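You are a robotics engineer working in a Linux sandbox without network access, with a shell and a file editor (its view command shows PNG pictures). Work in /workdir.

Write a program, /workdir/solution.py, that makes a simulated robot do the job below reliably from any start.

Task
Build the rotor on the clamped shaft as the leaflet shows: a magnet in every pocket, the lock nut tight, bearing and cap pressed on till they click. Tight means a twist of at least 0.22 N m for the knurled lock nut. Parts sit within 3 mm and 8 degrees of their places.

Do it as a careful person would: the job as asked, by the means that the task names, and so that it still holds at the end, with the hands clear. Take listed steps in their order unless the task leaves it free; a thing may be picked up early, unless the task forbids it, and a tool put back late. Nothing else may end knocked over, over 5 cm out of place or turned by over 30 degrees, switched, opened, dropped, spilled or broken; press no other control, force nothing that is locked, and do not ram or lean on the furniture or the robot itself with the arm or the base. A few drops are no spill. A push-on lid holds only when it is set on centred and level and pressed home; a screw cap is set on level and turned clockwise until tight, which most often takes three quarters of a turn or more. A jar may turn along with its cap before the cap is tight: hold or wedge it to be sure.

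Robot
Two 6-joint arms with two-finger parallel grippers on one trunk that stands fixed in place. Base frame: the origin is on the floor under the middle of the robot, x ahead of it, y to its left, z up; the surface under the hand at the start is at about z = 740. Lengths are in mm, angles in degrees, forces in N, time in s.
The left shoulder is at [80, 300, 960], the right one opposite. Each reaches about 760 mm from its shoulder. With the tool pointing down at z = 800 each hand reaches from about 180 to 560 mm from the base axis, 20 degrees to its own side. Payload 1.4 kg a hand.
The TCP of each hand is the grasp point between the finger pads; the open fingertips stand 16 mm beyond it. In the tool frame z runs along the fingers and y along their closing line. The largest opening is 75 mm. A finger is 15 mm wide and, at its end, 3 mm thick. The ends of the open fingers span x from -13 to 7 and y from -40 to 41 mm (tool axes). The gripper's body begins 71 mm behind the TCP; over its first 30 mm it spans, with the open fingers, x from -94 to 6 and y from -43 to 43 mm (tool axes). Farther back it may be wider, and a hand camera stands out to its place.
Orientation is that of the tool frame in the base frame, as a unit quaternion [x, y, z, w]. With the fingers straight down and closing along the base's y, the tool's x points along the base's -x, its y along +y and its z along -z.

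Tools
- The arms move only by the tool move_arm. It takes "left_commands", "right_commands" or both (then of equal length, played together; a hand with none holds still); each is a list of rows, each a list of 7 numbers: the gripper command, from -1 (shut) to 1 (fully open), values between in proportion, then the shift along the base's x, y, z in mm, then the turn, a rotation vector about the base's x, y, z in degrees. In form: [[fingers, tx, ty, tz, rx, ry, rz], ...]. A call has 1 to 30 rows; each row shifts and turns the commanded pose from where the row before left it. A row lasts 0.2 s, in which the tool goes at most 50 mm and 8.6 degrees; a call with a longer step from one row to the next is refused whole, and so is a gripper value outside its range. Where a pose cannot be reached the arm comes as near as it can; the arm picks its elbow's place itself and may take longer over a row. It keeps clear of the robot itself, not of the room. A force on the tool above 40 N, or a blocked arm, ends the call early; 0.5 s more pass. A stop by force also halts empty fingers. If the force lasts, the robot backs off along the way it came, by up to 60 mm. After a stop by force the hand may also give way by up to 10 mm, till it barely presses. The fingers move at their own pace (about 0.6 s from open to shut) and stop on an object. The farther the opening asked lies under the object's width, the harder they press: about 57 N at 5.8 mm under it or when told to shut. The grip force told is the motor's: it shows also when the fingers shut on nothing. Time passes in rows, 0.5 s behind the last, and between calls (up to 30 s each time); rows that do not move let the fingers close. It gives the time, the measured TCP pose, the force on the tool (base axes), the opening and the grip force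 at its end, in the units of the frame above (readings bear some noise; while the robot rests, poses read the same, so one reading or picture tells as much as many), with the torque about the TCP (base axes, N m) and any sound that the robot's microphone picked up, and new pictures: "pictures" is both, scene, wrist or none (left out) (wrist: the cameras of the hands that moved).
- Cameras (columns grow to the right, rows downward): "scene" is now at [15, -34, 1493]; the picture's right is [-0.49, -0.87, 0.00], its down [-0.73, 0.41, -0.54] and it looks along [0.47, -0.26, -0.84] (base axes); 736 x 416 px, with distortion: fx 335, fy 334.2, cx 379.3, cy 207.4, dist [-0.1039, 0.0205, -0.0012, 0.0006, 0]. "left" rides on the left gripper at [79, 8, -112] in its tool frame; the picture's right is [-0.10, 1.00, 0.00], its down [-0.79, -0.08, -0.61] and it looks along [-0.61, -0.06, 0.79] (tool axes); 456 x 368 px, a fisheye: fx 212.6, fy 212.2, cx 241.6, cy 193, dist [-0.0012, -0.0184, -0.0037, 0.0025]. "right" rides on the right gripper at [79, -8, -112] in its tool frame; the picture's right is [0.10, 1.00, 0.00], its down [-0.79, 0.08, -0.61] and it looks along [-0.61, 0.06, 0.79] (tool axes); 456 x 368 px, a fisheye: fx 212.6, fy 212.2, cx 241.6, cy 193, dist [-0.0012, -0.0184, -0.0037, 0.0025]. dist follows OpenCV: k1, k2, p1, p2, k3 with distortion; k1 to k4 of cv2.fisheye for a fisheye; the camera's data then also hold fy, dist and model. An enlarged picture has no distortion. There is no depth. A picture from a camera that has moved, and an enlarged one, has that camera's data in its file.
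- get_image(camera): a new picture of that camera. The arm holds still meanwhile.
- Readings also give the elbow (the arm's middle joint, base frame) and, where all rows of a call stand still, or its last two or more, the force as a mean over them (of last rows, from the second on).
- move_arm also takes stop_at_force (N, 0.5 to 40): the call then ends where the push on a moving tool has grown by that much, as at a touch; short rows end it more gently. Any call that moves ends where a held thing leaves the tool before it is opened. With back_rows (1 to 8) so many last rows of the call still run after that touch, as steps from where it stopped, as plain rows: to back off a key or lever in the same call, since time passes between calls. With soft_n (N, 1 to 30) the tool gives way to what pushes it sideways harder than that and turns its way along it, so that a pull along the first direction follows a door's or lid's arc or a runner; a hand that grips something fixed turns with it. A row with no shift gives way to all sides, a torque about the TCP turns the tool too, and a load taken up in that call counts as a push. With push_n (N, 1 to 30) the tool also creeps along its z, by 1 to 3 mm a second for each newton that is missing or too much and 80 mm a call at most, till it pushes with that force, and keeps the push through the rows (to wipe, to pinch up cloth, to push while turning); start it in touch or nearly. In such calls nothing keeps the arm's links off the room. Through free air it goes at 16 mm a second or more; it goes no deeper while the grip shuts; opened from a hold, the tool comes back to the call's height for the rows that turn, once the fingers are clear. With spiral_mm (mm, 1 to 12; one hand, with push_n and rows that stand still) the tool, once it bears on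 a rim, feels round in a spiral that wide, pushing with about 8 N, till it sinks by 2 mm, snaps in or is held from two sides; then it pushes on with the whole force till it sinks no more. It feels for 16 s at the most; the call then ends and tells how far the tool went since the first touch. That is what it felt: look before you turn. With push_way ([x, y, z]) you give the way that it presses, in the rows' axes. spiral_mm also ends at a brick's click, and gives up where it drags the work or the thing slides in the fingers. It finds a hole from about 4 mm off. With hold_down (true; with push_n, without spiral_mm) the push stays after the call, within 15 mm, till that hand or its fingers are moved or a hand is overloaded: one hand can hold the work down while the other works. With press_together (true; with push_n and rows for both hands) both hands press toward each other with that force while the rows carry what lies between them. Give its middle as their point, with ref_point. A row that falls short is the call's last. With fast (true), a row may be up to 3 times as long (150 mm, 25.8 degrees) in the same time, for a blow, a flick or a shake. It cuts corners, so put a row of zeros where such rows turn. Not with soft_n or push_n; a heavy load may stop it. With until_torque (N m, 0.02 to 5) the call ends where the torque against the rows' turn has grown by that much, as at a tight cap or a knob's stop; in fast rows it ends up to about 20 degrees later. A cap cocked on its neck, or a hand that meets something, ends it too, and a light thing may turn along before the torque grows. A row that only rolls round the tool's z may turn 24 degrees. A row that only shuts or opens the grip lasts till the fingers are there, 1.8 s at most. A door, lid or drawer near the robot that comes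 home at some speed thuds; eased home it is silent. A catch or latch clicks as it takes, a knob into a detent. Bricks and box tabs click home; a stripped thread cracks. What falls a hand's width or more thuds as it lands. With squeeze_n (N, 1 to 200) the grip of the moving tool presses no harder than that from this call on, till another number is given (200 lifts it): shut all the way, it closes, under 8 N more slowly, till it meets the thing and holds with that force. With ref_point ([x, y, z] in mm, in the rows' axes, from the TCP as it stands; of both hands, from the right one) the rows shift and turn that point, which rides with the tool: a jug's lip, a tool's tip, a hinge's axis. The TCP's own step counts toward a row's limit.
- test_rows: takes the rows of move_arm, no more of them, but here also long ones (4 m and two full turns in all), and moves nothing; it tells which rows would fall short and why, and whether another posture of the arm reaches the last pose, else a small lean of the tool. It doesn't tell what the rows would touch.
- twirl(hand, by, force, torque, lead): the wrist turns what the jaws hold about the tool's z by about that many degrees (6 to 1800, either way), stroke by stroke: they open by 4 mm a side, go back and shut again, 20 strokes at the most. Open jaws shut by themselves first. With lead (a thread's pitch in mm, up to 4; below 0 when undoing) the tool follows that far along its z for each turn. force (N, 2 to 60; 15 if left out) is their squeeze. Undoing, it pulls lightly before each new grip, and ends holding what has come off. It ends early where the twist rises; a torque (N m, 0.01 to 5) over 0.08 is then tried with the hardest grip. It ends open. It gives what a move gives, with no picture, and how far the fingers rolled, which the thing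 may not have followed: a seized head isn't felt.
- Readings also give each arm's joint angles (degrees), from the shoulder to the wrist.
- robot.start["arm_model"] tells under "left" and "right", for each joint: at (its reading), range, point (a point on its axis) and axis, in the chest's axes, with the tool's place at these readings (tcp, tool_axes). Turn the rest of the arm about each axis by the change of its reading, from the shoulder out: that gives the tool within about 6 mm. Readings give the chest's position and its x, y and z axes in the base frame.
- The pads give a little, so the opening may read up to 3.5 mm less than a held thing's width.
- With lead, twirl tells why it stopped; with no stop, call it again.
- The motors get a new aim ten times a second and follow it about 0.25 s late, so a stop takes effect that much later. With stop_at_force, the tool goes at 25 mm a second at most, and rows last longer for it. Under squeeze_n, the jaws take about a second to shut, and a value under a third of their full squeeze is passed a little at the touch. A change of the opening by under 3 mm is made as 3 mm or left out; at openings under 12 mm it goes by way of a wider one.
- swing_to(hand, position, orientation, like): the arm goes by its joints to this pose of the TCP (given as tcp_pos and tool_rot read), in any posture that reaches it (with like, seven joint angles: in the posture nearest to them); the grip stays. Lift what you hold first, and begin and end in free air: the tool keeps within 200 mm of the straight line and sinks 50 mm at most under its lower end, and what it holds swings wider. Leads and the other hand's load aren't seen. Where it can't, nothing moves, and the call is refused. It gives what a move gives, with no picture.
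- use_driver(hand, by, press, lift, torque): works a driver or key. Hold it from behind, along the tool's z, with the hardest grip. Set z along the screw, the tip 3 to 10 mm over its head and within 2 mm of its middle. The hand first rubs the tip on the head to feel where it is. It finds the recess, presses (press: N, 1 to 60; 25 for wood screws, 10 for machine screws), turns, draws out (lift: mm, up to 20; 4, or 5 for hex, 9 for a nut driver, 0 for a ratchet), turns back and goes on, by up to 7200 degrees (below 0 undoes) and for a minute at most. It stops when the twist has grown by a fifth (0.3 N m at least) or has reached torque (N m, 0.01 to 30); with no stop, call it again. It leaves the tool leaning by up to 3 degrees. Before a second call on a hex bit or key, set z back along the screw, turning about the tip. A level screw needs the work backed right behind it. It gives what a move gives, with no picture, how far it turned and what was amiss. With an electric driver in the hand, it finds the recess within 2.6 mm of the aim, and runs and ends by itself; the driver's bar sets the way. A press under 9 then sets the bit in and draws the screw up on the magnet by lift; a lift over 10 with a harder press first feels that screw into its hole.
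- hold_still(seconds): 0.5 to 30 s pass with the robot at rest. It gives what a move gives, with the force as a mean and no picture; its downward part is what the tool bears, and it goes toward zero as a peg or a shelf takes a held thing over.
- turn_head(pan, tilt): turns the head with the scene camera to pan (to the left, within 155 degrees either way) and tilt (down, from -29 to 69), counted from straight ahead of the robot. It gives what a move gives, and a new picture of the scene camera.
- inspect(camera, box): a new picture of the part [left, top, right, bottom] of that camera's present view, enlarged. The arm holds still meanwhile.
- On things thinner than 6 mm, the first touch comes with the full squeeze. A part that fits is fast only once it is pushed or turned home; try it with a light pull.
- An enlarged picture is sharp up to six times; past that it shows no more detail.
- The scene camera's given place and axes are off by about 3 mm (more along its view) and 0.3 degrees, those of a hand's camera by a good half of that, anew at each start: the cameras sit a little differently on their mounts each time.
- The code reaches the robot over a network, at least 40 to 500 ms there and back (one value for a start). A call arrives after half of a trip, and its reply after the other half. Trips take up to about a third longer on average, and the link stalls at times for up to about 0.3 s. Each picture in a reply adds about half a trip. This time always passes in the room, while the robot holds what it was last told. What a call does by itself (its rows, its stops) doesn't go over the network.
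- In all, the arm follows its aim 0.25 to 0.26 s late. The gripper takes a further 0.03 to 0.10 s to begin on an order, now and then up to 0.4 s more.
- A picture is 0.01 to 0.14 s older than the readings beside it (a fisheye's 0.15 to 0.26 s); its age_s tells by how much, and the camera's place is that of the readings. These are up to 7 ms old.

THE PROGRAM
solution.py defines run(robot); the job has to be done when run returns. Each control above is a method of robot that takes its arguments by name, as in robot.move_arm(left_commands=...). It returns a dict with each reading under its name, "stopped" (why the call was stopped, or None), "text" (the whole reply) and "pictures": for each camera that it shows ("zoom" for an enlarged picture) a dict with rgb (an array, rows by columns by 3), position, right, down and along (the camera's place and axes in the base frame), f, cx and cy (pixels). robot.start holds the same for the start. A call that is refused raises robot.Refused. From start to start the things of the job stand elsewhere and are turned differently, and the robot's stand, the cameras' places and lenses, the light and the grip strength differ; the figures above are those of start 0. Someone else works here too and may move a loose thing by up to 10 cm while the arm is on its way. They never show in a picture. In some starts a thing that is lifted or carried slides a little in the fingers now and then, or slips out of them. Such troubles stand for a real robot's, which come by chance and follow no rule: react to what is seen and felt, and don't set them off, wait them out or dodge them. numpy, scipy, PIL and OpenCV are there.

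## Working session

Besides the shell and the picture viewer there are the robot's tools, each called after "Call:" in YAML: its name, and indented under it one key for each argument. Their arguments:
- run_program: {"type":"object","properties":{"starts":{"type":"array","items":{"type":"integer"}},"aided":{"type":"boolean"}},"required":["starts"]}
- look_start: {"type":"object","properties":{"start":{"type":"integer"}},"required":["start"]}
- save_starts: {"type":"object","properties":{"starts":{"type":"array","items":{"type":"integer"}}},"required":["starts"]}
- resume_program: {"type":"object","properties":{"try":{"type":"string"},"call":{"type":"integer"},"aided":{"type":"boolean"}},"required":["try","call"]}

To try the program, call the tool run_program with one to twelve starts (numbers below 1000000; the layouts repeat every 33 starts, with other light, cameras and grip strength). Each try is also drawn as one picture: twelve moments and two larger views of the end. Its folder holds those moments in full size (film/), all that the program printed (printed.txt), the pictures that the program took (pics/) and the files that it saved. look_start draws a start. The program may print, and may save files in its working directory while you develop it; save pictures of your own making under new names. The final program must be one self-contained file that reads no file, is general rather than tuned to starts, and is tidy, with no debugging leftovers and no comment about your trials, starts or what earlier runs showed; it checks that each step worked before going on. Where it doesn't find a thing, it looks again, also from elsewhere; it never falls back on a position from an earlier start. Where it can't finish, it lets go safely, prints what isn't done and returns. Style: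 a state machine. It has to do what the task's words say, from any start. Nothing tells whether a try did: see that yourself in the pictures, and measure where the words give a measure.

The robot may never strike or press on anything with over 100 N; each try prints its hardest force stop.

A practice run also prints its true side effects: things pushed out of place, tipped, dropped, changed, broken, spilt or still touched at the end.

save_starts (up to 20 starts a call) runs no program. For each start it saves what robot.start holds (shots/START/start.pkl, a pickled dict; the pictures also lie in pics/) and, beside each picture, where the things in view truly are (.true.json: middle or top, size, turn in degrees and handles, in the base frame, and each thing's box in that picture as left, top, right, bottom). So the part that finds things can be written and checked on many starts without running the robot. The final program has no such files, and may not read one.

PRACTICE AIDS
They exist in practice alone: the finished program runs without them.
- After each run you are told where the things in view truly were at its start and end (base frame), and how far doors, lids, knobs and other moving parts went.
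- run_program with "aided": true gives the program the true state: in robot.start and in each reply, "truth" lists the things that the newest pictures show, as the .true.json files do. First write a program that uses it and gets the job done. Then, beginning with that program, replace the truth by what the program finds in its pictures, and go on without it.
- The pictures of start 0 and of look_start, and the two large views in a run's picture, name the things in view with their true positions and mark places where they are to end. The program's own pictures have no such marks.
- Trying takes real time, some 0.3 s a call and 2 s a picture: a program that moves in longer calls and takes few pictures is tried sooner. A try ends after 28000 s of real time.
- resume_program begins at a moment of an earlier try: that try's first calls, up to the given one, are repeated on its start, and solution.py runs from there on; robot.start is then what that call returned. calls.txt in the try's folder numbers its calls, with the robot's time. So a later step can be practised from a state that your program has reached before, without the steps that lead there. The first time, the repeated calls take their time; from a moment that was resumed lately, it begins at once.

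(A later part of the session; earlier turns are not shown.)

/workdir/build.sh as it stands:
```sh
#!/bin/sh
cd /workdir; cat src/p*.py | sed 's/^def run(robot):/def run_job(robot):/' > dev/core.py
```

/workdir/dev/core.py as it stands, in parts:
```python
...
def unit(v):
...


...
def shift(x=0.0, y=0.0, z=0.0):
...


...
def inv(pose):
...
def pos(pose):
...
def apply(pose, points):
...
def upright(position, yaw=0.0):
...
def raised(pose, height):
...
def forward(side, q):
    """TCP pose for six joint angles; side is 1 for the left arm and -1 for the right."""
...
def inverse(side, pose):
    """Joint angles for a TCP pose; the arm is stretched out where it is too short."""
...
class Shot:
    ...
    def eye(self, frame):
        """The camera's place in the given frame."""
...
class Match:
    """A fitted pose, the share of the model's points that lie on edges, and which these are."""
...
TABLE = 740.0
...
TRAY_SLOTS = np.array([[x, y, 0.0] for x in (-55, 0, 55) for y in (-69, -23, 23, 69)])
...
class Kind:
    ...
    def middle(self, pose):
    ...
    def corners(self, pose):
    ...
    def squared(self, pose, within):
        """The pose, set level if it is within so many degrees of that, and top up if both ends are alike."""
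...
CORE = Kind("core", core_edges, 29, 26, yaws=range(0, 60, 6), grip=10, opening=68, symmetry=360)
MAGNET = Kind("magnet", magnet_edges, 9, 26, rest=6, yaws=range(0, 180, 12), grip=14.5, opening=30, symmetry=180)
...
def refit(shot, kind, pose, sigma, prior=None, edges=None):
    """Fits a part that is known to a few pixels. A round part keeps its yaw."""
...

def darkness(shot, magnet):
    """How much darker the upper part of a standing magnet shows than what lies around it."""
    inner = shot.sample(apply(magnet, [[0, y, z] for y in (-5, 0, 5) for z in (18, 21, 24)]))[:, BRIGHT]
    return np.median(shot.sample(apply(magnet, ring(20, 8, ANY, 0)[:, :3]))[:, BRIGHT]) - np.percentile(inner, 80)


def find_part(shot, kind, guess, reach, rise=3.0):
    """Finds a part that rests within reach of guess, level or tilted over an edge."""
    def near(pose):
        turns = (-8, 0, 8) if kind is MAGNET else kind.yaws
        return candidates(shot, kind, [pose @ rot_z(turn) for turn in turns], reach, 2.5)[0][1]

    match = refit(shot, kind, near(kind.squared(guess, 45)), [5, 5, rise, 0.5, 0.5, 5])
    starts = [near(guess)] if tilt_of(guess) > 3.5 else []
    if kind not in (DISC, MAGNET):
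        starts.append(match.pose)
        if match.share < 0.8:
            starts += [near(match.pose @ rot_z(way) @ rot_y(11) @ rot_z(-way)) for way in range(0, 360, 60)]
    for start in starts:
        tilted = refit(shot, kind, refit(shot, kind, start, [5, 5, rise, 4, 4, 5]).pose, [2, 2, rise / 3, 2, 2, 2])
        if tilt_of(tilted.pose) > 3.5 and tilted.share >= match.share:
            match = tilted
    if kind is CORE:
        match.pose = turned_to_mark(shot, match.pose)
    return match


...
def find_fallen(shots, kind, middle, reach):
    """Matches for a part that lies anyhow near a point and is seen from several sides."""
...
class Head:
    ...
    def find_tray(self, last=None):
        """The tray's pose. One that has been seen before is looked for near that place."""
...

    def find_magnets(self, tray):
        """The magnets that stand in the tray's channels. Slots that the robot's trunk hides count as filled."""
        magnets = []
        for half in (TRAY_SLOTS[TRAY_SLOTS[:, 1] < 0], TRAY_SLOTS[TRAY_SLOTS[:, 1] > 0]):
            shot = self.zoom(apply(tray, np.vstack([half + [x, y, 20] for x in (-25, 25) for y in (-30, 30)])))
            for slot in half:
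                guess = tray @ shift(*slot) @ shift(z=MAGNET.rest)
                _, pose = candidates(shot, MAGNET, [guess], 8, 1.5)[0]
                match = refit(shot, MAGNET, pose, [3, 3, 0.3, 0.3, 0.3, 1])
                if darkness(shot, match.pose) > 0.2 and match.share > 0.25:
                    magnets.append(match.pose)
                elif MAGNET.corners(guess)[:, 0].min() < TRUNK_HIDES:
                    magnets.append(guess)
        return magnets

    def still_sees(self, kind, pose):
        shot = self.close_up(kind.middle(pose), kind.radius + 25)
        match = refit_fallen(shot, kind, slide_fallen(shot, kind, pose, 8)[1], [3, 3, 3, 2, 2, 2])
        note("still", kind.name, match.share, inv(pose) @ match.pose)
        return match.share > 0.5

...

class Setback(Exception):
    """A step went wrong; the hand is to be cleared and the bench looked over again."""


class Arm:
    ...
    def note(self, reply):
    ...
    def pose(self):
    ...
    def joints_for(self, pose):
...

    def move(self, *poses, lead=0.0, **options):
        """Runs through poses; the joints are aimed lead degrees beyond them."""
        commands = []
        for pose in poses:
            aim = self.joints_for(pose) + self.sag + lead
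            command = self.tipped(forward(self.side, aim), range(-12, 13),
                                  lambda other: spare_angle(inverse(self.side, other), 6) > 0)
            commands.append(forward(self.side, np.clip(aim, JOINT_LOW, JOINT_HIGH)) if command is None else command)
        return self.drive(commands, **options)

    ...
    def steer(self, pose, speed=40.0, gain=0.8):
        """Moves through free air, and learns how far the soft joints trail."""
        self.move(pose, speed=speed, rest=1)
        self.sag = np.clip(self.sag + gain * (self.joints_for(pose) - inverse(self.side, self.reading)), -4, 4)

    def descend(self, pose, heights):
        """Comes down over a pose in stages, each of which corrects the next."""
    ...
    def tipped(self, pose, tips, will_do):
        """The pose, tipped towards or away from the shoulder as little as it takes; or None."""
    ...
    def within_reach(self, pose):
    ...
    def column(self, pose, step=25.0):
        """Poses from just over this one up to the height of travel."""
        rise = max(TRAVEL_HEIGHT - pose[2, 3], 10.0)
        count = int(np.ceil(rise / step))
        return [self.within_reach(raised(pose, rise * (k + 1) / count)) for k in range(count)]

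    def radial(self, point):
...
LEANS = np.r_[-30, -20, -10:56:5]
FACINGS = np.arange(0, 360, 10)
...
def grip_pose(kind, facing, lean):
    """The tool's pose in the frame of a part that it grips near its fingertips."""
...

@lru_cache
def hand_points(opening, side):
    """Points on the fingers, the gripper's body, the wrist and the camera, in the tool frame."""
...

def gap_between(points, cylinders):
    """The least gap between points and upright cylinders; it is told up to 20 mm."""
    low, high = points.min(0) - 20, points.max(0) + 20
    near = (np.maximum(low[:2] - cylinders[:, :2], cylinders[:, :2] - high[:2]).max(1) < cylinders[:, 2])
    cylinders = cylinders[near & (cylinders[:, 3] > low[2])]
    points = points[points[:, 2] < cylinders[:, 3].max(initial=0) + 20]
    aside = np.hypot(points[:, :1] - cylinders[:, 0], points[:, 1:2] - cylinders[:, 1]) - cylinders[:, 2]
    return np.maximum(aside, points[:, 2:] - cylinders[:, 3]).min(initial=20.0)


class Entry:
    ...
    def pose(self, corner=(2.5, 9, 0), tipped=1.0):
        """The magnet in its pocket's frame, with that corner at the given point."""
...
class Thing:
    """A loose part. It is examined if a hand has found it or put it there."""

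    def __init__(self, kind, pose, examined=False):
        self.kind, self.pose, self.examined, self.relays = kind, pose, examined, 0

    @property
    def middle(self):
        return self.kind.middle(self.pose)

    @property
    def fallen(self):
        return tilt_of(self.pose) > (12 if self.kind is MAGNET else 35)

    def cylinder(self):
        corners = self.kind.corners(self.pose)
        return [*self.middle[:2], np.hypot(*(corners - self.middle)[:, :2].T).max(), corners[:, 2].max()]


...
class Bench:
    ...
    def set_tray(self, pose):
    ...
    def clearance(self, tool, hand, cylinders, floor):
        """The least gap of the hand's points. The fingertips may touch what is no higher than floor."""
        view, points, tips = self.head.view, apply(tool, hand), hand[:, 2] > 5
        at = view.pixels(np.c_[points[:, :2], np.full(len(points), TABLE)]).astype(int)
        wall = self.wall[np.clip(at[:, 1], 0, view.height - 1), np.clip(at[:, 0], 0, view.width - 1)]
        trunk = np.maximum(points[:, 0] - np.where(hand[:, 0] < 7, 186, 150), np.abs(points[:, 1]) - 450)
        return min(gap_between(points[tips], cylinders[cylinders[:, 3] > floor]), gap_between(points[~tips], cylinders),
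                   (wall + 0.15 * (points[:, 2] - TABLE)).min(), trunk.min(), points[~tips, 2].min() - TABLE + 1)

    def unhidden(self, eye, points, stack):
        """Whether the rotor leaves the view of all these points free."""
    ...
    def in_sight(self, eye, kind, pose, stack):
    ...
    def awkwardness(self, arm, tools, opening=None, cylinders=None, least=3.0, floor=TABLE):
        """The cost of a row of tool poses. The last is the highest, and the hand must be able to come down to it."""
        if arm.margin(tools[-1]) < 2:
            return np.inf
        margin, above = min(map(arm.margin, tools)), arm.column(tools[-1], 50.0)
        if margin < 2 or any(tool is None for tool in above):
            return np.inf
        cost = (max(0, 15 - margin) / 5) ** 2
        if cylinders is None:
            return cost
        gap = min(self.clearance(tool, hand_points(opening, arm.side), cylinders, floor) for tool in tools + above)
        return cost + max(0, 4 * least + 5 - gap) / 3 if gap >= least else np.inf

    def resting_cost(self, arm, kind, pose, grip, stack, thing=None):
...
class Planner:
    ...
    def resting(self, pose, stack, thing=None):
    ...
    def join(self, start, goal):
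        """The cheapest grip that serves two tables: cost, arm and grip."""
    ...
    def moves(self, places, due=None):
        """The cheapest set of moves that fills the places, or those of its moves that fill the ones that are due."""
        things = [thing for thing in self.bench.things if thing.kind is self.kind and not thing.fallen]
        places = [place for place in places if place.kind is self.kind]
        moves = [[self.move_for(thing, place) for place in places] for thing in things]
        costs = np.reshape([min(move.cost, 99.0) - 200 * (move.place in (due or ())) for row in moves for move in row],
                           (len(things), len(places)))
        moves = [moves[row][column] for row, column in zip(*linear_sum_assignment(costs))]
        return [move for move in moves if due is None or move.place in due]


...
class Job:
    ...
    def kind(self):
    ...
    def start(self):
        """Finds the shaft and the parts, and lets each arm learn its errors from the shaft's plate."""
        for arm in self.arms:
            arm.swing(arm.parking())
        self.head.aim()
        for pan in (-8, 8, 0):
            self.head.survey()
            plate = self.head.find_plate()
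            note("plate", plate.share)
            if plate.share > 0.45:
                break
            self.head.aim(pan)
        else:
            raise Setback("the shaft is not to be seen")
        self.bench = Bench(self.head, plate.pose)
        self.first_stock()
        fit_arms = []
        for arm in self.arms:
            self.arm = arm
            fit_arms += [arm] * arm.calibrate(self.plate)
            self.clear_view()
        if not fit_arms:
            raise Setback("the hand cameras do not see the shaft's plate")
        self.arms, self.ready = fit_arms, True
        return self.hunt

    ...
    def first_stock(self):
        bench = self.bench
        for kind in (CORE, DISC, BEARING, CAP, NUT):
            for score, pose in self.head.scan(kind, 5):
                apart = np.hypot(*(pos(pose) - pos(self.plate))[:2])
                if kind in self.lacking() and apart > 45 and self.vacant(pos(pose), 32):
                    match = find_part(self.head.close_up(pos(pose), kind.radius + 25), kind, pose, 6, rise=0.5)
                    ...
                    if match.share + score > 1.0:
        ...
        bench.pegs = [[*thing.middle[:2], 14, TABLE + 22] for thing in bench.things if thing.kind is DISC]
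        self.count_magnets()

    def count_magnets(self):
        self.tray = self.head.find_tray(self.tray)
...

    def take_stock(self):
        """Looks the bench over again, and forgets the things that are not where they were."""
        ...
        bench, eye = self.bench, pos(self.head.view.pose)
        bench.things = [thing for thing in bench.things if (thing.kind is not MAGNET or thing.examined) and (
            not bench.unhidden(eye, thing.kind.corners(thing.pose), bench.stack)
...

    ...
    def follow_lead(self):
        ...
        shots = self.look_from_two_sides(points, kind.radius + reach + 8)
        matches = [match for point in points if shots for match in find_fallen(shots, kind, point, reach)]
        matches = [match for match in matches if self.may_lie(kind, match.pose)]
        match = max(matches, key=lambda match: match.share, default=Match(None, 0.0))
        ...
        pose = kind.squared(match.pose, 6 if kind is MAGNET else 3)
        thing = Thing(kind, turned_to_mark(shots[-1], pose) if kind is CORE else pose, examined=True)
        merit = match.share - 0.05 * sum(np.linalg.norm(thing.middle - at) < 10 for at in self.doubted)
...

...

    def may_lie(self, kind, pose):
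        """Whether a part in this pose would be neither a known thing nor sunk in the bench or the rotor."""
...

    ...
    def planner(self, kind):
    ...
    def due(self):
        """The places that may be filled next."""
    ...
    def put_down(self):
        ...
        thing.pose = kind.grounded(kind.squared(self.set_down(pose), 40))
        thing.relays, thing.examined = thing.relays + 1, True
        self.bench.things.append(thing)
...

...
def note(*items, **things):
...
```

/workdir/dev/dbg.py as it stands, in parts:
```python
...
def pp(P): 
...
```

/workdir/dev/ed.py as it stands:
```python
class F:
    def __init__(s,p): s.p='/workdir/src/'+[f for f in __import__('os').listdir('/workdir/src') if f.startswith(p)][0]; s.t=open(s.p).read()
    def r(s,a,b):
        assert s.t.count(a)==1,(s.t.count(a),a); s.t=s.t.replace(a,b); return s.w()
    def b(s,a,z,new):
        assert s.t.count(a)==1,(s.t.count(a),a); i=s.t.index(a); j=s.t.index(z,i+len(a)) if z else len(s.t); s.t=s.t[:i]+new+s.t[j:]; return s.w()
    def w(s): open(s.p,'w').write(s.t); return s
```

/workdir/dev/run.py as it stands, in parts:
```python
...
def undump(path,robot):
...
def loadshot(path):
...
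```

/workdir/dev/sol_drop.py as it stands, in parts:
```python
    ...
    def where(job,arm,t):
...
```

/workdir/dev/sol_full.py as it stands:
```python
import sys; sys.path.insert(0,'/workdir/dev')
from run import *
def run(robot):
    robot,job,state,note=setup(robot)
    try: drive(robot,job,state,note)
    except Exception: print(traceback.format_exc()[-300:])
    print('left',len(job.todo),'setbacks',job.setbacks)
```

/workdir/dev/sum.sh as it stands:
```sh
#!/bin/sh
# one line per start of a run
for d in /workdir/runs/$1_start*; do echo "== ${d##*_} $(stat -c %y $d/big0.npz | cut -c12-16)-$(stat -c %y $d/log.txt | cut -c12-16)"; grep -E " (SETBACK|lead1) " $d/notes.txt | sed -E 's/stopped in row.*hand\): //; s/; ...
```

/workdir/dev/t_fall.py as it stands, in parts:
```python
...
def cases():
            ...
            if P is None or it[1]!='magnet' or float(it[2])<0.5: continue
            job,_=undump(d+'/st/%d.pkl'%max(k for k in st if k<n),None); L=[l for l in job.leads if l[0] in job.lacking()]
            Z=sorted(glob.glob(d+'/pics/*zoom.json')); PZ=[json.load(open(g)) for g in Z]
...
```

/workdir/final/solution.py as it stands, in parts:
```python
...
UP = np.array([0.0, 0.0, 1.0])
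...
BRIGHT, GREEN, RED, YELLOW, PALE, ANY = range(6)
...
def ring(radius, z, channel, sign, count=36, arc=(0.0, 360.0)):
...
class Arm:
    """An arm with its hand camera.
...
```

```bash
cd /workdir/dev; python - <<'E'
from ed import F
f=F('p3')
f.b('def darkness(shot, magnet):','def find_part','')
f.r('''    match = refit(shot, kind, near(kind.squared(guess, 45)), [5, 5, rise, 0.5, 0.5, 5])
    starts''','''    level, sigma = kind.squared(guess, 45), [5, 5, rise, 0.5, 0.5, 5]
    match = refit(shot, kind, near(level), sigma)
    if kind is not MAGNET and match.share < 0.8:
        match = max(match, refit(shot, kind, near(raised(level, 3 * rise)), sigma), key=lambda other: other.share)
    starts''')
f=F('p4')
f.b('    def find_magnets(self, tray):','    def still_sees','')
f=F('p6')
s=f.t; i=s.index('@lru_cache\ndef hand_points'); j=s.index('def gap_between'); hp=s[i:j]
f.r(hp,'')
f.r('''    """A loose part. It is examined if a hand has found it or put it there."""

    def __init__(self, kind, pose, examined=False):
        self.kind, self.pose, self.examined, self.relays = kind, pose, examined, 0
''','''    """A loose part. A magnet that has not been moved yet has a slot, which is its pose in the tray's frame."""

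    def __init__(self, kind, pose, slot=None):
        self.kind, self.pose, self.slot, self.relays = kind, pose, slot, 0
''')
f.r('''        trunk = np.maximum(points[:, 0] - np.where(hand[:, 0] < 7, 186, 150), np.abs(points[:, 1]) - 450)
''','')
f.r('''(wall + 0.15 * (points[:, 2] - TABLE)).min(), trunk.min(), points''','''(wall + 0.15 * (points[:, 2] - TABLE)).min(), points''')
f.r('''        gap = min(self.clearance(tool, hand_points(opening, arm.side), cylinders, floor) for tool in tools + above)
        return cost + max(0, 4 * least + 5 - gap) / 3 if gap >= least else np.inf
''','''        hand = hand_points(opening, arm.side)
        depths = [trunk_depth(tool, hand) for tool in [forward(arm.side, arm.joints_for(tools[0]))] + tools]
        if max(depths[:2]) > 2 or max(depths) > 30:
            return np.inf
        gap = min(self.clearance(tool, hand, cylinders, floor) for tool in tools + above)
        return cost + max(depths) / 3 + max(0, 4 * least + 5 - gap) / 3 if gap >= least else np.inf
''')
f.r('''        costs = np.reshape([min(move.cost, 99.0) - 200 * (move.place in (due or ())) for row in moves for move in row],
                           (len(things), len(places)))
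''','''        costs = np.reshape([move.cost - 200 * (move.place in (due or ())) if np.isfinite(move.cost) else 99.0
                            for row in moves for move in row], (len(things), len(places)))
''')
f=F('p5')
f.r('''class Setback(Exception):''',hp+'''def trunk_depth(tool, hand):
    """How far a hand has to go forward to clear the slab that carries the arms."""
    x, y, z = apply(tool, hand).T
    return np.max(168 - x, where=(np.abs(y) < 444) & (z > 790) & (z < 868), initial=0.0)


class Setback(Exception):''')
f.r('''            aim = self.joints_for(pose) + self.sag + lead
            command = self.tipped(forward(self.side, aim), range(-12, 13),''','''            aim = self.joints_for(self.off_trunk(pose)) + self.sag + lead
            command = self.tipped(self.off_trunk(forward(self.side, aim)), range(-12, 13),''')
f.r('''    def move(self, *poses, lead=0.0, **options):''','''    def off_trunk(self, pose):
        return shift(trunk_depth(pose, hand_points(round(max(self.jaws, self.width)), self.side))) @ pose

    def move(self, *poses, lead=0.0, **options):''')
f.r('''        self.move(pose, speed=speed, rest=1)
        self.sag = np.clip(self.sag + gain * (self.joints_for(pose) - inverse(self.side, self.reading)), -4, 4)
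''','''        self.move(pose, speed=speed, rest=1)
        trail = self.joints_for(self.off_trunk(pose)) - inverse(self.side, self.reading)
        self.sag = np.clip(self.sag + gain * trail, -4, 4)
''')
f.r('''        count = int(np.ceil(rise / step))
        return [self.within_reach(raised(pose, rise * (k + 1) / count)) for k in range(count)]
''','''        count, poses = int(np.ceil(rise / step)), [pose]
        for _ in range(count):
            poses.append(self.off_trunk(raised(poses[-1], rise / count)))
        return [self.within_reach(pose) for pose in poses[1:]]
''')
f=F('p7')
f.b('''        self.count_magnets()

    def count_magnets(self):''','''    def take_stock''','''        bench.things += [Thing(MAGNET, None, shift(*slot) @ shift(z=MAGNET.rest)) for slot in TRAY_SLOTS]
        self.sight_tray()

    def sight_tray(self):
        """Finds the tray, and with it the magnets that stand in its slots."""
        self.tray = self.head.find_tray(self.tray)
        self.bench.set_tray(self.tray)
        for thing in self.bench.things:
            if thing.slot is not None:
                thing.pose = self.tray @ thing.slot
        note("tray", self.tray)

''')
f.b('''        bench.things = [thing for thing in bench.things if (thing.kind is not MAGNET''','''        return self.hunt''','''        bench.things = [thing for thing in bench.things if thing.slot is not None
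                        or not bench.unhidden(eye, thing.kind.corners(thing.pose), bench.stack)
                        or self.head.still_sees(thing.kind, thing.pose)]
        if any(place.kind is MAGNET for place in self.todo):
            self.sight_tray()
''')
f.r('''        matches = [match for point in points if shots for match in find_fallen(shots, kind, point, reach)]
''','''        matches = self.in_channel(shots, points[0]) if shots and kind is MAGNET else []
        matches = matches or [match for point in points if shots for match in find_fallen(shots, kind, point, reach)]
''')
f.r('''if kind is CORE else pose, examined=True)''','''if kind is CORE else pose)''')
f.r('''    def may_lie(self''','''    def in_channel(self, shots, point):
        """A list with the match of a magnet that stands in a channel of the tray near this point, if there is one."""
        x, y, _ = apply(inv(self.tray), point)
        if abs(x) > 80 or abs(y) > 100:
            return []
        guess = self.tray @ shift(55 * round(x / 55), y, MAGNET.rest)
        worse, better = sorted((find_part(shot, MAGNET, guess, 16) for shot in shots), key=lambda match: match.share)
        note("channel", worse.share, better.share, inv(guess) @ worse.pose, inv(guess) @ better.pose)
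        agree = np.linalg.norm(pos(worse.pose) - pos(better.pose)) < 5
        return [better] if agree and worse.share > 0.55 and better.share > 0.8 else []

    def may_lie(self''')
f.r('''        thing.relays, thing.examined = thing.relays + 1, True''','''        thing.relays, thing.slot = thing.relays + 1, None''')
E
cd ..; ./build.sh; cd dev; grep -n "examined\|darkness\|find_magnets\|count_magnets" core.py *.py | cut -c1-120 | sort -u | head; cat > t_ch.py <<'E'
from run import *
import glob,re
from core import *
class R: Refused=Exception
for d in sorted(glob.glob('/workdir/runs/05[0-7]_start*')):
    fs=sorted(glob.glob(d+'/sh/*_lead0.pk'))
    if not fs: continue
    for f in fs:
        n=int(os.path.basename(f)[:4]); s0,P,it=loadshot(f)
        if it[1]!='magnet' or not os.path.exists(f.replace('lead0','lead1')): continue
        s1,_,_=loadshot(f.replace('lead0','lead1'))
        sts=sorted(int(os.path.basename(x)[:-4]) for x in glob.glob(d+'/st/*.pkl')); k=max(x for x in sts if x<n)
        try: job,_=undump(d+'/st/%d.pkl'%k,R())
        except Exception as e: continue
        if P is None: continue
        pt=MAGNET.middle(P)+[4,3,0]
        out=[]; core.note=lambda *i,**k: out.append(' '.join(map(fmt,i)))
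        r=job.in_channel([s0,s1],pt)
        if out: print(d[-11:],n,it[2],it[3][-12:],'|',out[0][8:],len(r))
E
python t_ch.py 2>&1 | cut -c1-200
```

```text
core.py:1595:        """Strikes a thing off the stock. Whatever shows in its place later has to be examined."""
core_old.py:1057:    """A loose part. It is examined if a hand has found it or put it there."""
core_old.py:1059:    def __init__(self, kind, pose, examined=False):
core_old.py:1060:        self.kind, self.pose, self.examined, self.relays = kind, pose, examined, 0
core_old.py:1551:        """Strikes a thing off the stock. Whatever shows in its place later has to be examined."""
core_old.py:1566:        self.count_magnets()
core_old.py:1568:    def count_magnets(self):
core_old.py:1571:        for thing in [Thing(MAGNET, pose) for pose in self.head.find_magnets(tray)]:
core_old.py:1580:        self.bench.things = [thing for thing in self.bench.things if (thing.kind is not MAGNET or thing
core_old.py:1583:            self.count_magnets()
057_start10 58 0.67 t23.8,-51.7] | 0.71 0.73 [-3.7 7.0 5.2 y1.8 t-0.1,-0.3] [-3.2 7.3 -0.1 y-0.1 t-0.1,-0.1] 0
057_start10 64 0.75 .3 t2.9,1.0] | 0.96 1.00 [-3.7 -1.8 -1.1 y0.1 t-0.1,-0.1] [-2.6 -1.1 -0.8 y-0.3 t0.0,-0.2] 1
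057_start10 70 0.64  t-3.4,-7.7] | 0.79 0.94 [-3.9 -2.1 -0.6 y1.2 t0.1,-0.2] [-2.9 -1.2 -0.2 y-0.0 t0.1,-0.2] 1
057_start10 130 0.62 6 t0.9,-3.8] | 0.45 0.91 [-3.4 10.2 0.1 y5.8 t0.0,-0.0] [-3.8 7.0 0.6 y0.4 t0.1,-0.2] 0
057_start10 390 0.62 t-24.6,46.5] | 0.48 0.95 [-3.4 2.2 0.2 y7.8 t-0.0,-0.0] [-4.0 -1.5 -0.1 y0.6 t0.0,-0.3] 0
```

```bash
cd /workdir/dev; cat > t_ch.py <<'E'
from run import *
import glob,re
from core import *
for d in sorted(glob.glob('/workdir/runs/0[45][0-9]_start*')):
    fs=sorted(glob.glob(d+'/sh/*_lead0.pk'))
    if not fs: continue
    m=re.findall(r'magnets \d+ \[([-\d.]+) ([-\d.]+) [\d.]+ y([-\d.]+)',open(d+'/notes.txt').read())
    if not m: continue
    tray=upright([float(m[-1][0]),float(m[-1][1]),TABLE],float(m[-1][2]))
    for f in fs:
        n=int(os.path.basename(f)[:4]); s0,P,it=loadshot(f)
        if it[1]!='magnet' or not os.path.exists(f.replace('lead0','lead1')) or P is None: continue
        s1,_,_=loadshot(f.replace('lead0','lead1'))
        x,y,_=apply(inv(tray),MAGNET.middle(P)+[4,3,0])
        if abs(x)>80 or abs(y)>100: continue
        guess=tray@shift(55*round(x/55),y,6)
        shots=sorted([s0,s1],key=lambda s:-abs(unit(s.eye(guess))[0]))
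        ms=[find_part(s,MAGNET,guess,16) for s in shots]
        print(d[-11:],n,it[2],it[3][-14:],'|',' '.join('e%.2f s%.2f %s'%(abs(unit(s.eye(guess))[0]),m.share,pos(inv(guess)@m.pose).round().astype(int)) for s,m in zip(shots,ms)))
E
python t_ch.py 2>&1 | cut -c1-200
```

```text
057_start10 58 0.67 8 t23.8,-51.7] | e0.27 s0.58 [-5  7 -1] e0.04 s0.71 [-5  7  5]
057_start10 64 0.75 24.3 t2.9,1.0] | e0.49 s1.00 [-4 -1 -1] e0.05 s0.96 [-5 -2 -1]
057_start10 70 0.64 .0 t-3.4,-7.7] | e0.40 s0.94 [-4 -1  0] e0.03 s0.77 [-5 -2 -1]
057_start10 130 0.62 4.6 t0.9,-3.8] | e0.15 s0.75 [-4  9  0] e0.00 s0.91 [-5  7  1]
057_start10 390 0.62 6 t-24.6,46.5] | e0.16 s0.48 [-5  2  0] e0.01 s0.95 [-5 -2  0]
```

```bash
cd /workdir/dev; python - <<'E'
from ed import F
f=F('p7')
f.b('''        matches = self.in_channel(shots, points[0]) if''','''        matches = [match for match in matches if self.may_lie''','''        matches = [match for point in points if shots for match in find_fallen(shots, kind, point, reach)]
        matches += self.in_channel(shots, points[0]) if shots and kind is MAGNET else []
''')
f.b('''        agree = np.linalg.norm(pos(worse''','''    def may_lie''','''        agree = np.hypot(*(pos(worse.pose) - pos(better.pose))[:2]) < 5
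        return [Match(better.pose, (worse.share + better.share) / 2 + 0.1)] if agree and better.share > 0.7 else []

''')
E
cd ..; ./build.sh; cd dev; cat > t_10.py <<'E'
from run import *
import sys,time
from core import *
class R: Refused=Exception
job,state=undump('/workdir/runs/057_start10/st/%s.pkl'%sys.argv[1],R())
t0=time.time(); pl=job.planner(MAGNET); arm=job.arms[0]
for t in job.bench.things:
    if t.kind is not MAGNET: continue
    tab=pl.resting(t.pose,job.bench.stack,t); T=t.pose@grip_pose(MAGNET,0,-30)
    print(pp(t.pose),'rest',round(tab.min(),1),(pos(forward(1,arm.joints_for(T)))-pos(T)).round(1),[(int(LEANS[l]),int(FACINGS[f]),round(float(tab[a,l,f]))) for a,l,f in zip(*np.nonzero(np.isfinite(tab)))][:6])
print([(round(float(m.cost),1),m.relay) for m in pl.moves(job.todo,job.due())],time.time()-t0)
E
python t_10.py 547 2>&1 | cut -c1-250
```

```text
[295.2 395.8 746.2 y24.2 t0.0,0.0] rest 3.3 [ 2.   6.4 -1.5] [(-30, 0, 5), (-30, 90, 5), (-20, 0, 4), (-20, 90, 4), (-20, 270, 5), (-10, 0, 4)]
[217.2 309.9 746.1 y24.0 t-0.0,0.0] rest 3.3 [ 2.2  7.  -2. ] [(-30, 0, 6), (-30, 270, 5), (-20, 0, 4), (-20, 270, 4), (-10, 270, 4), (-5, 270, 4)]
[198.8 351.9 746.0 y23.8 t-0.0,0.0] rest 4.2 [ 2.1  8.  -1.6] [(-30, 0, 6), (-30, 270, 6), (-20, 0, 4), (-20, 270, 4), (55, 90, 10)]
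[317.4 354.1 746.1 y23.9 t-0.0,0.1] rest 3.3 [ 2.   5.7 -1.8] [(-30, 270, 5), (-20, 90, 5), (-20, 270, 4), (-10, 90, 4), (-10, 270, 4), (-5, 0, 4)]
[180.2 396.3 746.0 y24.0 t-0.0,0.0] rest 5.0 [ 1.8  8.8 -1.1] [(-30, 0, 7), (-20, 0, 5)]
[161.5 438.3 745.9 y24.0 t-0.0,0.0] rest 6.1 [ 1.5  9.4 -0.6] [(-30, 0, 8), (-20, 0, 7), (-10, 0, 6)]
[230.0 415.8 746.0 y24.0 t-0.0,0.0] rest 3.3 [ 2.   7.9 -1.1] [(-30, 0, 5), (-30, 90, 5), (-30, 270, 5), (-20, 0, 4), (-20, 90, 4), (-20, 270, 4)]
[370.8 161.2 740.0 y59.9 t-0.0,-0.0] rest 0.0 [ 1.1  3.  -3.1] [(-30, 0, 3), (-30, 180, 2), (-20, 0, 1), (-20, 180, 1), (-20, 270, 3), (-10, 0, 0)]
[(10.1, False), (3.0, False)] 65.079660654068
```

```bash
cd /workdir/dev; python - <<'E'
from ed import F
f=F('p6')
f.r('''            cost += 8 * (not self.in_sight(pos(tools[1] @ arm.mount), kind, pose, stack))
''','''            eye = pos(tools[1] @ arm.mount)
            behind_trunk = SLAB_FRONT - np.interp(SLAB_TOP, [pose[2, 3], eye[2]], [pose[0, 3], eye[0]])
            cost += 8 * (not self.in_sight(eye, kind, pose, stack)) + max(0.0, behind_trunk) / 3
''')
f=F('p5')
f.r('''    return np.max(168 - x, where=(np.abs(y) < 444) & (z > 790) & (z < 868), initial=0.0)''','''    return np.max(SLAB_FRONT - x, where=(np.abs(y) < SLAB_END) & (z > SLAB_BOTTOM) & (z < SLAB_TOP), initial=0.0)''')
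f.r('''TRAVEL_HEIGHT = 935.0
''','''TRAVEL_HEIGHT = 935.0
SLAB_FRONT, SLAB_END, SLAB_BOTTOM, SLAB_TOP = 168.0, 444.0, 790.0, 868.0  # the trunk's slab, with a berth
''')
E
cd ..; ./build.sh; cd dev; python - <<'E'
import re
s=open('t_10.py').read().replace("print([(round","import cProfile,pstats; pr=cProfile.Profile(); pr.enable(); pl=job.planner(MAGNET)\nprint([(round")+"pr.disable(); pstats.Stats(pr).sort_stats('tottime').print_stats(12)\n"
open('t_10.py','w').write(s)
E
python t_10.py 547 2>&1 | cut -c1-170 | grep -v '^$'
```

```text
[295.2 395.8 746.2 y24.2 t0.0,0.0] rest 3.3 [ 2.   6.4 -1.5] [(-30, 0, 5), (-30, 90, 5), (-20, 0, 4), (-20, 90, 4), (-20, 270, 5), (-10, 0, 4)]
[217.2 309.9 746.1 y24.0 t-0.0,0.0] rest 3.3 [ 2.2  7.  -2. ] [(-30, 0, 6), (-30, 270, 5), (-20, 0, 4), (-20, 270, 4), (-10, 270, 4), (-5, 270, 4)]
[198.8 351.9 746.0 y23.8 t-0.0,0.0] rest 4.2 [ 2.1  8.  -1.6] [(-30, 0, 6), (-30, 270, 6), (-20, 0, 4), (-20, 270, 4), (55, 90, 10)]
[317.4 354.1 746.1 y23.9 t-0.0,0.1] rest 3.3 [ 2.   5.7 -1.8] [(-30, 270, 5), (-20, 90, 5), (-20, 270, 4), (-10, 90, 4), (-10, 270, 4), (-5, 0, 4)]
[180.2 396.3 746.0 y24.0 t-0.0,0.0] rest 7.1 [ 1.8  8.8 -1.1] [(-30, 0, 7), (-20, 0, 8)]
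[161.5 438.3 745.9 y24.0 t-0.0,0.0] rest 11.8 [ 1.5  9.4 -0.6] [(-30, 0, 12), (-20, 0, 16), (-10, 0, 20)]
[230.0 415.8 746.0 y24.0 t-0.0,0.0] rest 3.3 [ 2.   7.9 -1.1] [(-30, 0, 5), (-30, 90, 5), (-30, 270, 5), (-20, 0, 4), (-20, 90, 4), (-20, 270, 4)]
[370.8 161.2 740.0 y59.9 t-0.0,-0.0] rest 0.0 [ 1.1  3.  -3.1] [(-30, 0, 3), (-30, 180, 2), (-20, 0, 1), (-20, 180, 1), (-20, 270, 3), (-10, 0, 0)]
[(10.1, False), (21.6, True)] 98.79034423828125
         32306937 function calls (32257186 primitive calls) in 94.733 seconds
   Ordered by: internal time
   List reduced from 233 to 12 due to restriction <12>
   ncalls  tottime  percall  cumtime  percall filename:lineno(function)
   640036    6.609    0.000    7.440    0.000 /workdir/dev/core.py:67(apply)
   773586    5.893    0.000    5.893    0.000 {method 'reduce' of 'numpy.ufunc' objects}
   153385    5.219    0.000   28.428    0.000 /workdir/dev/core.py:170(ring)
    56015    4.360    0.000    8.504    0.000 /workdir/dev/core.py:1072(gap_between)
    25767    3.591    0.000   18.187    0.001 /workdir/dev/core.py:1170(clearance)
  3847486    2.890    0.000    2.890    0.000 {built-in method numpy.array}
   144423    2.715    0.000   40.630    0.000 /workdir/dev/core.py:1110(cylinder)
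   148904    2.491    0.000   34.614    0.000 /workdir/dev/core.py:496(corners)
    52701    2.292    0.000    3.359    0.000 /workdir/dev/core.py:139(inverse)
    34044    1.835    0.000    2.002    0.000 /workdir/dev/core.py:232(pixels)
   392649    1.622    0.000    1.622    0.000 {built-in method numpy.asanyarray}
```

```bash
cd /workdir; sed -n 110,200p src/p3_parts.py
```

```text
class Kind:
    """A kind of part: its look and size, the height at which it usually rests, and how it is gripped.

    yaws are the turns that look different; a part may be put down turned by any multiple of symmetry.
    grip is the height of the fingertips over its underside. tint is a channel, and the sign of its change off the part.
    """

    def __init__(self, name, edges, radius, height, rest=0, yaws=(0,), grip=0, opening=75, symmetry=10, tint=(PALE, 1)):
        self.name, self.edges, self.radius, self.height, self.rest = name, edges, radius, height, rest
        self.yaws, self.grip, self.opening, self.symmetry, self.tint = yaws, grip, opening, symmetry, tint

    def middle(self, pose):
        return apply(pose, [0, 0, self.height / 2])

    def flipped(self, pose):
        return pose @ shift(z=self.height) @ rot_x(180)

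    def corners(self, pose):
        rim = ring(self.radius, 0, ANY, 0, 16)[:, :3]
        if self is MAGNET:
            rim = np.array([[x, y, 0] for x in (-2.5, 2.5) for y in (-9, 9)])
        return apply(pose, np.vstack([rim, rim + self.height * UP]))

    def grounded(self, pose):
        return raised(pose, TABLE - self.corners(pose)[:, 2].min())

    def squared(self, pose, within):
        """The pose, set level if it is within so many degrees of that, and top up if both ends are alike."""
        if pose[2, 2] < 0 and self is not CAP:
            pose = self.flipped(pose)
        axes = pose[:3, :3].T if self is MAGNET else pose[:3, 2:3].T
        axis = max([*axes, *-axes], key=lambda axis: axis[2])
        angle = np.degrees(np.arccos(min(axis[2], 1.0)))
        return turned(pose, self.middle(pose), angle * unit(np.cross(axis, UP))) if angle < within else pose

    def width(self, grip):
        """The part's width between the jaws; grip is the tool's pose in the part's frame."""
        return (5, 18, 26)[np.abs(grip[:3, 1]).argmax()] if self is MAGNET else round(2 * self.radius)


COLLAR = Kind("collar", collar_edges, 24, 22)
PLATE = Kind("plate", plate_outline, 75, 10, yaws=range(0, 180, 5))
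TRAY = Kind("tray", tray_edges, 67, 14, yaws=range(0, 180, 4))
DISC = Kind("disc", disc_edges, 28.5, 5, rest=17, grip=-5.5, opening=68, tint=(YELLOW, -1))
CORE = Kind("core", core_edges, 29, 26, yaws=range(0, 60, 6), grip=10, opening=68, symmetry=360)
MAGNET = Kind("magnet", magnet_edges, 9, 26, rest=6, yaws=range(0, 180, 12), grip=14.5, opening=30, symmetry=180)
NUT = Kind("nut", nut_edges, 15.7, 12, grip=2.5, opening=44)
BEARING = Kind("bearing", bearing_edges, 15, 9, grip=1.5, opening=42)
CAP = Kind("cap", cap_edges, 8, 15, grip=4, opening=28, tint=(GREEN, -1))


def candidates(shot, kind, poses, reach, blur, count=1):
    """The best places for a part within reach (mm) of any of the poses, as (score, pose)."""
    scale = shot.scale(pos(poses[0]))
    found = []
    for pose in poses:
        found += search(shot, kind.edges(shot.eye(pose)), pose, np.multiply(reach, scale), blur, count,
                        kind.radius * scale)
    return strongest(found, 1.6 * kind.radius)[:count]


def strongest(found, apart):
    kept = []
    for score, pose in sorted(found, key=lambda item: -item[0]):
        if all(np.linalg.norm(pos(pose) - pos(other)) > apart for _, other in kept):
            kept.append((score, pose))
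    return kept


def find_plate(shot, guess, reach, yaws, sigma):
    """Fits the shaft's plate: first its outline, then its bolts and label."""
    best = None
    for _, pose in candidates(shot, PLATE, [guess @ rot_z(yaw) for yaw in yaws], reach, 3.0):
        rough = fit(shot, plate_outline(shot.eye(pose)), pose, sigma, (14, 10, 7, 5, 3)).pose
        for start in [rough @ shift(z=z) @ rot_z(turn) for turn in (0, 180) for z in (0, -2, 2)]:
            match = fit(shot, plate_edges(None), start, sigma, (5, 4, 3, 2, 2))
            if best is None or match.share > best.share:
                best = match
    return best


def refit(shot, kind, pose, sigma, prior=None, edges=None):
    """Fits a part that is known to a few pixels. A round part keeps its yaw."""
    sigma = [*sigma[:5], sigma[5] if len(kind.yaws) > 1 else 1e-3]
    edges = kind.edges(shot.eye(pose)) if edges is None else edges
    return fit(shot, edges, pose, sigma, (10, 7, 5, 3, 2, 2), prior, 0.55 if kind is NUT else 0.2)


def turned_to_mark(shot, core):
    """The core's pose, turned by sixths so that its x points along the red mark."""
    turns = [core @ rot_z(60 * k) for k in range(6)]
```

```bash
cd /workdir/dev; python - <<'E'
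from ed import F
f=F('p3')
f.r('''        self.yaws, self.grip, self.opening, self.symmetry, self.tint = yaws, grip, opening, symmetry, tint
''','''        self.yaws, self.grip, self.opening, self.symmetry, self.tint = yaws, grip, opening, symmetry, tint
        rim = ring(radius, 0, ANY, 0, 16)[:, :3]
        if name == "magnet":
            rim = np.array([[x, y, 0] for x in (-2.5, 2.5) for y in (-9, 9)])
        self.hull = np.vstack([rim, rim + height * UP])
''')
f.b('''        rim = ring(self.radius, 0, ANY, 0, 16)''','''    def grounded''','''        return apply(pose, self.hull)

''')
E
cd ..; ./build.sh; cp dev/sol_full.py solution.py
```

```text
(no output)
```

Call:
run_program:
  starts: [10,15,16,17]

```text
start 10: the program ran to its end; ended at 3735 s after 1558 calls; force stops 0; side effects: none; picture: runs/060_start10/film.png
truly, at the start (base frame, mm): balance disc middle [653.0, 262.0, 759.0], turned -44.0 degrees; rotor core middle [580.0, 215.0, 758.0], turned -132.0 degrees; magnet block middle [200.0, 355.0, 759.0], turned -66.0 degrees; magnet block middle [219.0, 313.0, 759.0], turned -66.0 degrees; magnet block middle [213.0, 462.0, 759.0], turned -66.0 degrees; magnet block middle [231.0, 420.0, 759.0], turned -66.0 degrees; balance disc middle [721.0, 196.0, 759.0], turned -44.0 degrees; rotor core middle [454.0, 120.0, 753.0], turned 85.0 degrees; magnet block middle [250.0, 378.0, 759.0], turned -66.0 degrees; magnet block middle [269.0, 336.0, 759.0], turned -66.0 degrees; magnet block middle [263.0, 484.0, 759.0], turned -66.0 degrees; magnet block middle [282.0, 442.0, 759.0], turned -66.0 degrees; magnet block middle [300.0, 400.0, 759.0], turned -66.0 degrees; magnet block middle [319.0, 358.0, 759.0], turned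 -66.0 degrees; knurled lock nut middle [541.0, 395.0, 746.0], turned -25.0 degrees; red-sealed bearing middle [350.0, 244.0, 744.0], turned -97.0 degrees
truly, at the end (base frame, mm): balance disc middle [653.0, 262.0, 759.0], turned -44.0 degrees; rotor core middle [449.0, 336.0, 802.0], turned -47.0 degrees; magnet block middle [432.0, 321.0, 802.0], turned -47.0 degrees; magnet block middle [434.0, 319.0, 828.0], turned -42.0 degrees; magnet block middle [453.0, 314.0, 802.0], turned -167.0 degrees; magnet block middle [427.0, 340.0, 828.0], turned 78.0 degrees; balance disc middle [449.0, 336.0, 787.0], turned -120.0 degrees; rotor core middle [449.0, 336.0, 828.0], turned -42.0 degrees; magnet block middle [465.0, 351.0, 802.0], turned -47.0 degrees; magnet block middle [470.0, 329.0, 802.0], turned -107.0 degrees; magnet block middle [442.0, 357.0, 828.0], turned 18.0 degrees; magnet block middle [470.0, 331.0, 828.0], turned -103.0 degrees; magnet block middle [456.0, 314.0, 828.0], turned -163.0 degrees; magnet block middle [428.0, 343.0, 802.0], turned -107.0 degrees; knurled lock nut middle [541.0, 395.0, 746.0], turned -25.0 degrees; red-sealed bearing middle [350.0, 244.0, 744.0], turned -97.0 degrees
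left 5 setbacks 10

start 15: the program ran to its end; ended at 1955 s after 945 calls; force stops 0; side effects: none; picture: runs/060_start15/film.png
truly, at the start (base frame, mm): balance disc middle [571.0, -67.0, 759.0], turned -90.0 degrees; rotor core middle [378.0, -93.0, 753.0], turned 144.0 degrees; magnet block middle [445.0, 447.0, 759.0], turned -129.0 degrees; magnet block middle [416.0, 412.0, 759.0], turned -129.0 degrees; magnet block middle [387.0, 376.0, 759.0], turned -129.0 degrees; magnet block middle [358.0, 341.0, 759.0], turned -129.0 degrees; magnet block middle [487.0, 413.0, 759.0], turned -129.0 degrees; magnet block middle [458.0, 377.0, 759.0], turned -129.0 degrees; balance disc middle [571.0, -162.0, 759.0], turned -90.0 degrees; rotor core middle [670.0, -108.0, 753.0], turned -6.0 degrees; magnet block middle [429.0, 341.0, 759.0], turned -129.0 degrees; magnet block middle [400.0, 306.0, 759.0], turned -129.0 degrees; magnet block middle [530.0, 378.0, 759.0], turned -129.0 degrees; magnet block middle [501.0, 342.0, 759.0], turned -129.0 degrees; magnet block middle [472.0, 307.0, 759.0], turned -129.0 degrees; magnet block middle [443.0, 271.0, 759.0], turned -129.0 degrees
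truly, at the end (base frame, mm): balance disc middle [505.0, 120.0, 786.0], turned -149.0 degrees; rotor core middle [505.0, 120.0, 828.0], turned -91.0 degrees; magnet block middle [482.0, 120.0, 802.0], turned -91.0 degrees; magnet block middle [516.0, 101.0, 802.0], turned -150.0 degrees; magnet block middle [527.0, 120.0, 827.0], turned 90.0 degrees; magnet block middle [494.0, 140.0, 802.0], turned -150.0 degrees; magnet block middle [516.0, 139.0, 802.0], turned -30.0 degrees; magnet block middle [493.0, 101.0, 827.0], turned 149.0 degrees; balance disc middle [505.0, 120.0, 843.0], turned -51.0 degrees; rotor core middle [505.0, 120.0, 802.0], turned -90.0 degrees; magnet block middle [527.0, 120.0, 802.0], turned -90.0 degrees; magnet block middle [516.0, 139.0, 827.0], turned 149.0 degrees; magnet block middle [482.0, 121.0, 827.0], turned -90.0 degrees; magnet block middle [494.0, 101.0, 802.0], turned 150.0 degrees; magnet block middle [516.0, 100.0, 827.0], turned -150.0 degrees; magnet block middle [494.0, 140.0, 827.0], turned -150.0 degrees
left 0 setbacks 0

start 16: the program ran to its end; ended at 2157 s after 959 calls; force stops 0; side effects: none; picture: runs/060_start16/film.png
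truly, at the start (base frame, mm): balance disc middle [571.0, -67.0, 759.0], turned -90.0 degrees; rotor core middle [393.0, 34.0, 753.0], turned -41.0 degrees; magnet block middle [437.0, 446.0, 759.0], turned -119.0 degrees; magnet block middle [415.0, 406.0, 759.0], turned -119.0 degrees; magnet block middle [392.0, 366.0, 759.0], turned -119.0 degrees; magnet block middle [369.0, 326.0, 759.0], turned -119.0 degrees; magnet block middle [485.0, 419.0, 759.0], turned -119.0 degrees; magnet block middle [463.0, 379.0, 759.0], turned -119.0 degrees; balance disc middle [571.0, -162.0, 759.0], turned -90.0 degrees; rotor core middle [624.0, 75.0, 753.0], turned -110.0 degrees; magnet block middle [440.0, 339.0, 759.0], turned -119.0 degrees; magnet block middle [417.0, 299.0, 759.0], turned -119.0 degrees; magnet block middle [533.0, 392.0, 759.0], turned -119.0 degrees; magnet block middle [510.0, 352.0, 759.0], turned -119.0 degrees; magnet block middle [488.0, 312.0, 759.0], turned -119.0 degrees; magnet block middle [465.0, 272.0, 759.0], turned -119.0 degrees
truly, at the end (base frame, mm): balance disc middle [505.0, 120.0, 843.0], turned -149.0 degrees; rotor core middle [505.0, 120.0, 828.0], turned -89.0 degrees; magnet block middle [527.0, 120.0, 827.0], turned -89.0 degrees; magnet block middle [482.0, 120.0, 827.0], turned -89.0 degrees; magnet block middle [494.0, 100.0, 827.0], turned 150.0 degrees; balance disc middle [505.0, 120.0, 786.0], turned -52.0 degrees; rotor core middle [505.0, 120.0, 802.0], turned -92.0 degrees; magnet block middle [516.0, 139.0, 802.0], turned -32.0 degrees; magnet block middle [494.0, 140.0, 802.0], turned -152.0 degrees; magnet block middle [527.0, 120.0, 802.0], turned -93.0 degrees; magnet block middle [493.0, 101.0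, 802.0], turned 148.0 degrees; knurled lock nut middle [505.0, 120.0, 852.0], turned 99.0 degrees; red-sealed bearing middle [505.0, 120.0, 866.0], turned 148.0 degrees; encoder cap middle [505.0, 120.0, 880.0], turned -28.0 degrees; magnet holder middle [449.0, 360.0, 747.0], turned -119.0 degrees
left 0 setbacks 0

start 17: the program ran to its end; ended at 1830 s after 927 calls; force stops 0; side effects: none; picture: runs/060_start17/film.png
truly, at the start (base frame, mm): balance disc middle [529.0, -150.0, 759.0], turned -88.0 degrees; rotor core middle [607.0, 67.0, 753.0], turned -98.0 degrees; magnet block middle [414.0, 319.0, 759.0], turned -117.0 degrees; magnet block middle [393.0, 278.0, 759.0], turned -117.0 degrees; magnet block middle [372.0, 237.0, 759.0], turned -117.0 degrees; magnet block middle [351.0, 196.0, 759.0], turned -117.0 degrees; magnet block middle [463.0, 294.0, 759.0], turned -117.0 degrees; magnet block middle [442.0, 253.0, 759.0], turned -117.0 degrees; balance disc middle [531.0, -245.0, 759.0], turned -88.0 degrees; rotor core middle [484.0, -461.0, 753.0], turned 24.0 degrees; magnet block middle [421.0, 212.0, 759.0], turned -117.0 degrees; magnet block middle [400.0, 171.0, 759.0], turned -117.0 degrees; magnet block middle [512.0, 269.0, 759.0], turned -117.0 degrees; magnet block middle [491.0, 228.0, 759.0], turned -117.0 degrees; magnet block middle [470.0, 187.0, 759.0], turned -117.0 degrees; magnet block middle [449.0, 146.0, 759.0], turned -117.0 degrees
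truly, at the end (base frame, mm): balance disc middle [456.0, 20.0, 786.0], turned -69.0 degrees; rotor core middle [455.0, 20.0, 828.0], turned -86.0 degrees; magnet block middle [467.0, 1.0, 828.0], turned -146.0 degrees; magnet block middle [477.0, 21.0, 827.0], turned -86.0 degrees; magnet block middle [444.0, 40.0, 802.0], turned -152.0 degrees; magnet block middle [442.0, 39.0, 828.0], turned -146.0 degrees; magnet block middle [466.0, 1.0, 802.0], turned -150.0 degrees; magnet block middle [445.0, 0.0, 828.0], turned 154.0 degrees; balance disc middle [455.0, 20.0, 843.0], turned -59.0 degrees; rotor core middle [455.0, 20.0, 802.0], turned -90.0 degrees; magnet block middle [466.0, 40.0, 802.0], turned -29.0 degrees; magnet block middle [465.0, 40.0, 827.0], turned 154.0 degrees; magnet block middle [433.0, 18.0, 828.0], turned -86.0 degrees; magnet block middle [432.0, 20.0, 802.0], turned -91.0 degrees; magnet block middle [444.0, 1.0, 802.0], turned 150.0 degrees; magnet block middle [477.0, 20.0, 802.0], turned -90.0 degrees
left 0 setbacks 0
```

```bash
cd /workdir; dev/sum.sh 060 2>&1 | cut -c1-200 | head -60
```

```text
== start10 22:53-23:48
148 the grip on the magnet missed
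174 lead1 magnet 1.06 [227 412 744 y23 t0,-0]
319 the magnet does not go into its pocket
348 the magnet does not go into its pocket
376 the magnet does not go into its pocket
403 the magnet does not go into its pocket
492 the magnet is not where it was
519 lead1 magnet 0.33 [734 196 740 y-58 t-40,-26]
525 lead1 magnet 0.21 [641 243 744 y-166 t-15,55]
532 lead1 magnet 0.37 [421 277 757 y102 t55,12]
538 lead1 magnet 0.46 [405 307 746 y46 t41,-39]
551 lead1 magnet 0.00 None
557 lead1 magnet 0.00 None
563 lead1 magnet 0.21 [439 400 744 y163 t6,26]
== start15 22:53-23:28
== start16 22:53-23:31
== start17 22:53-23:24
```

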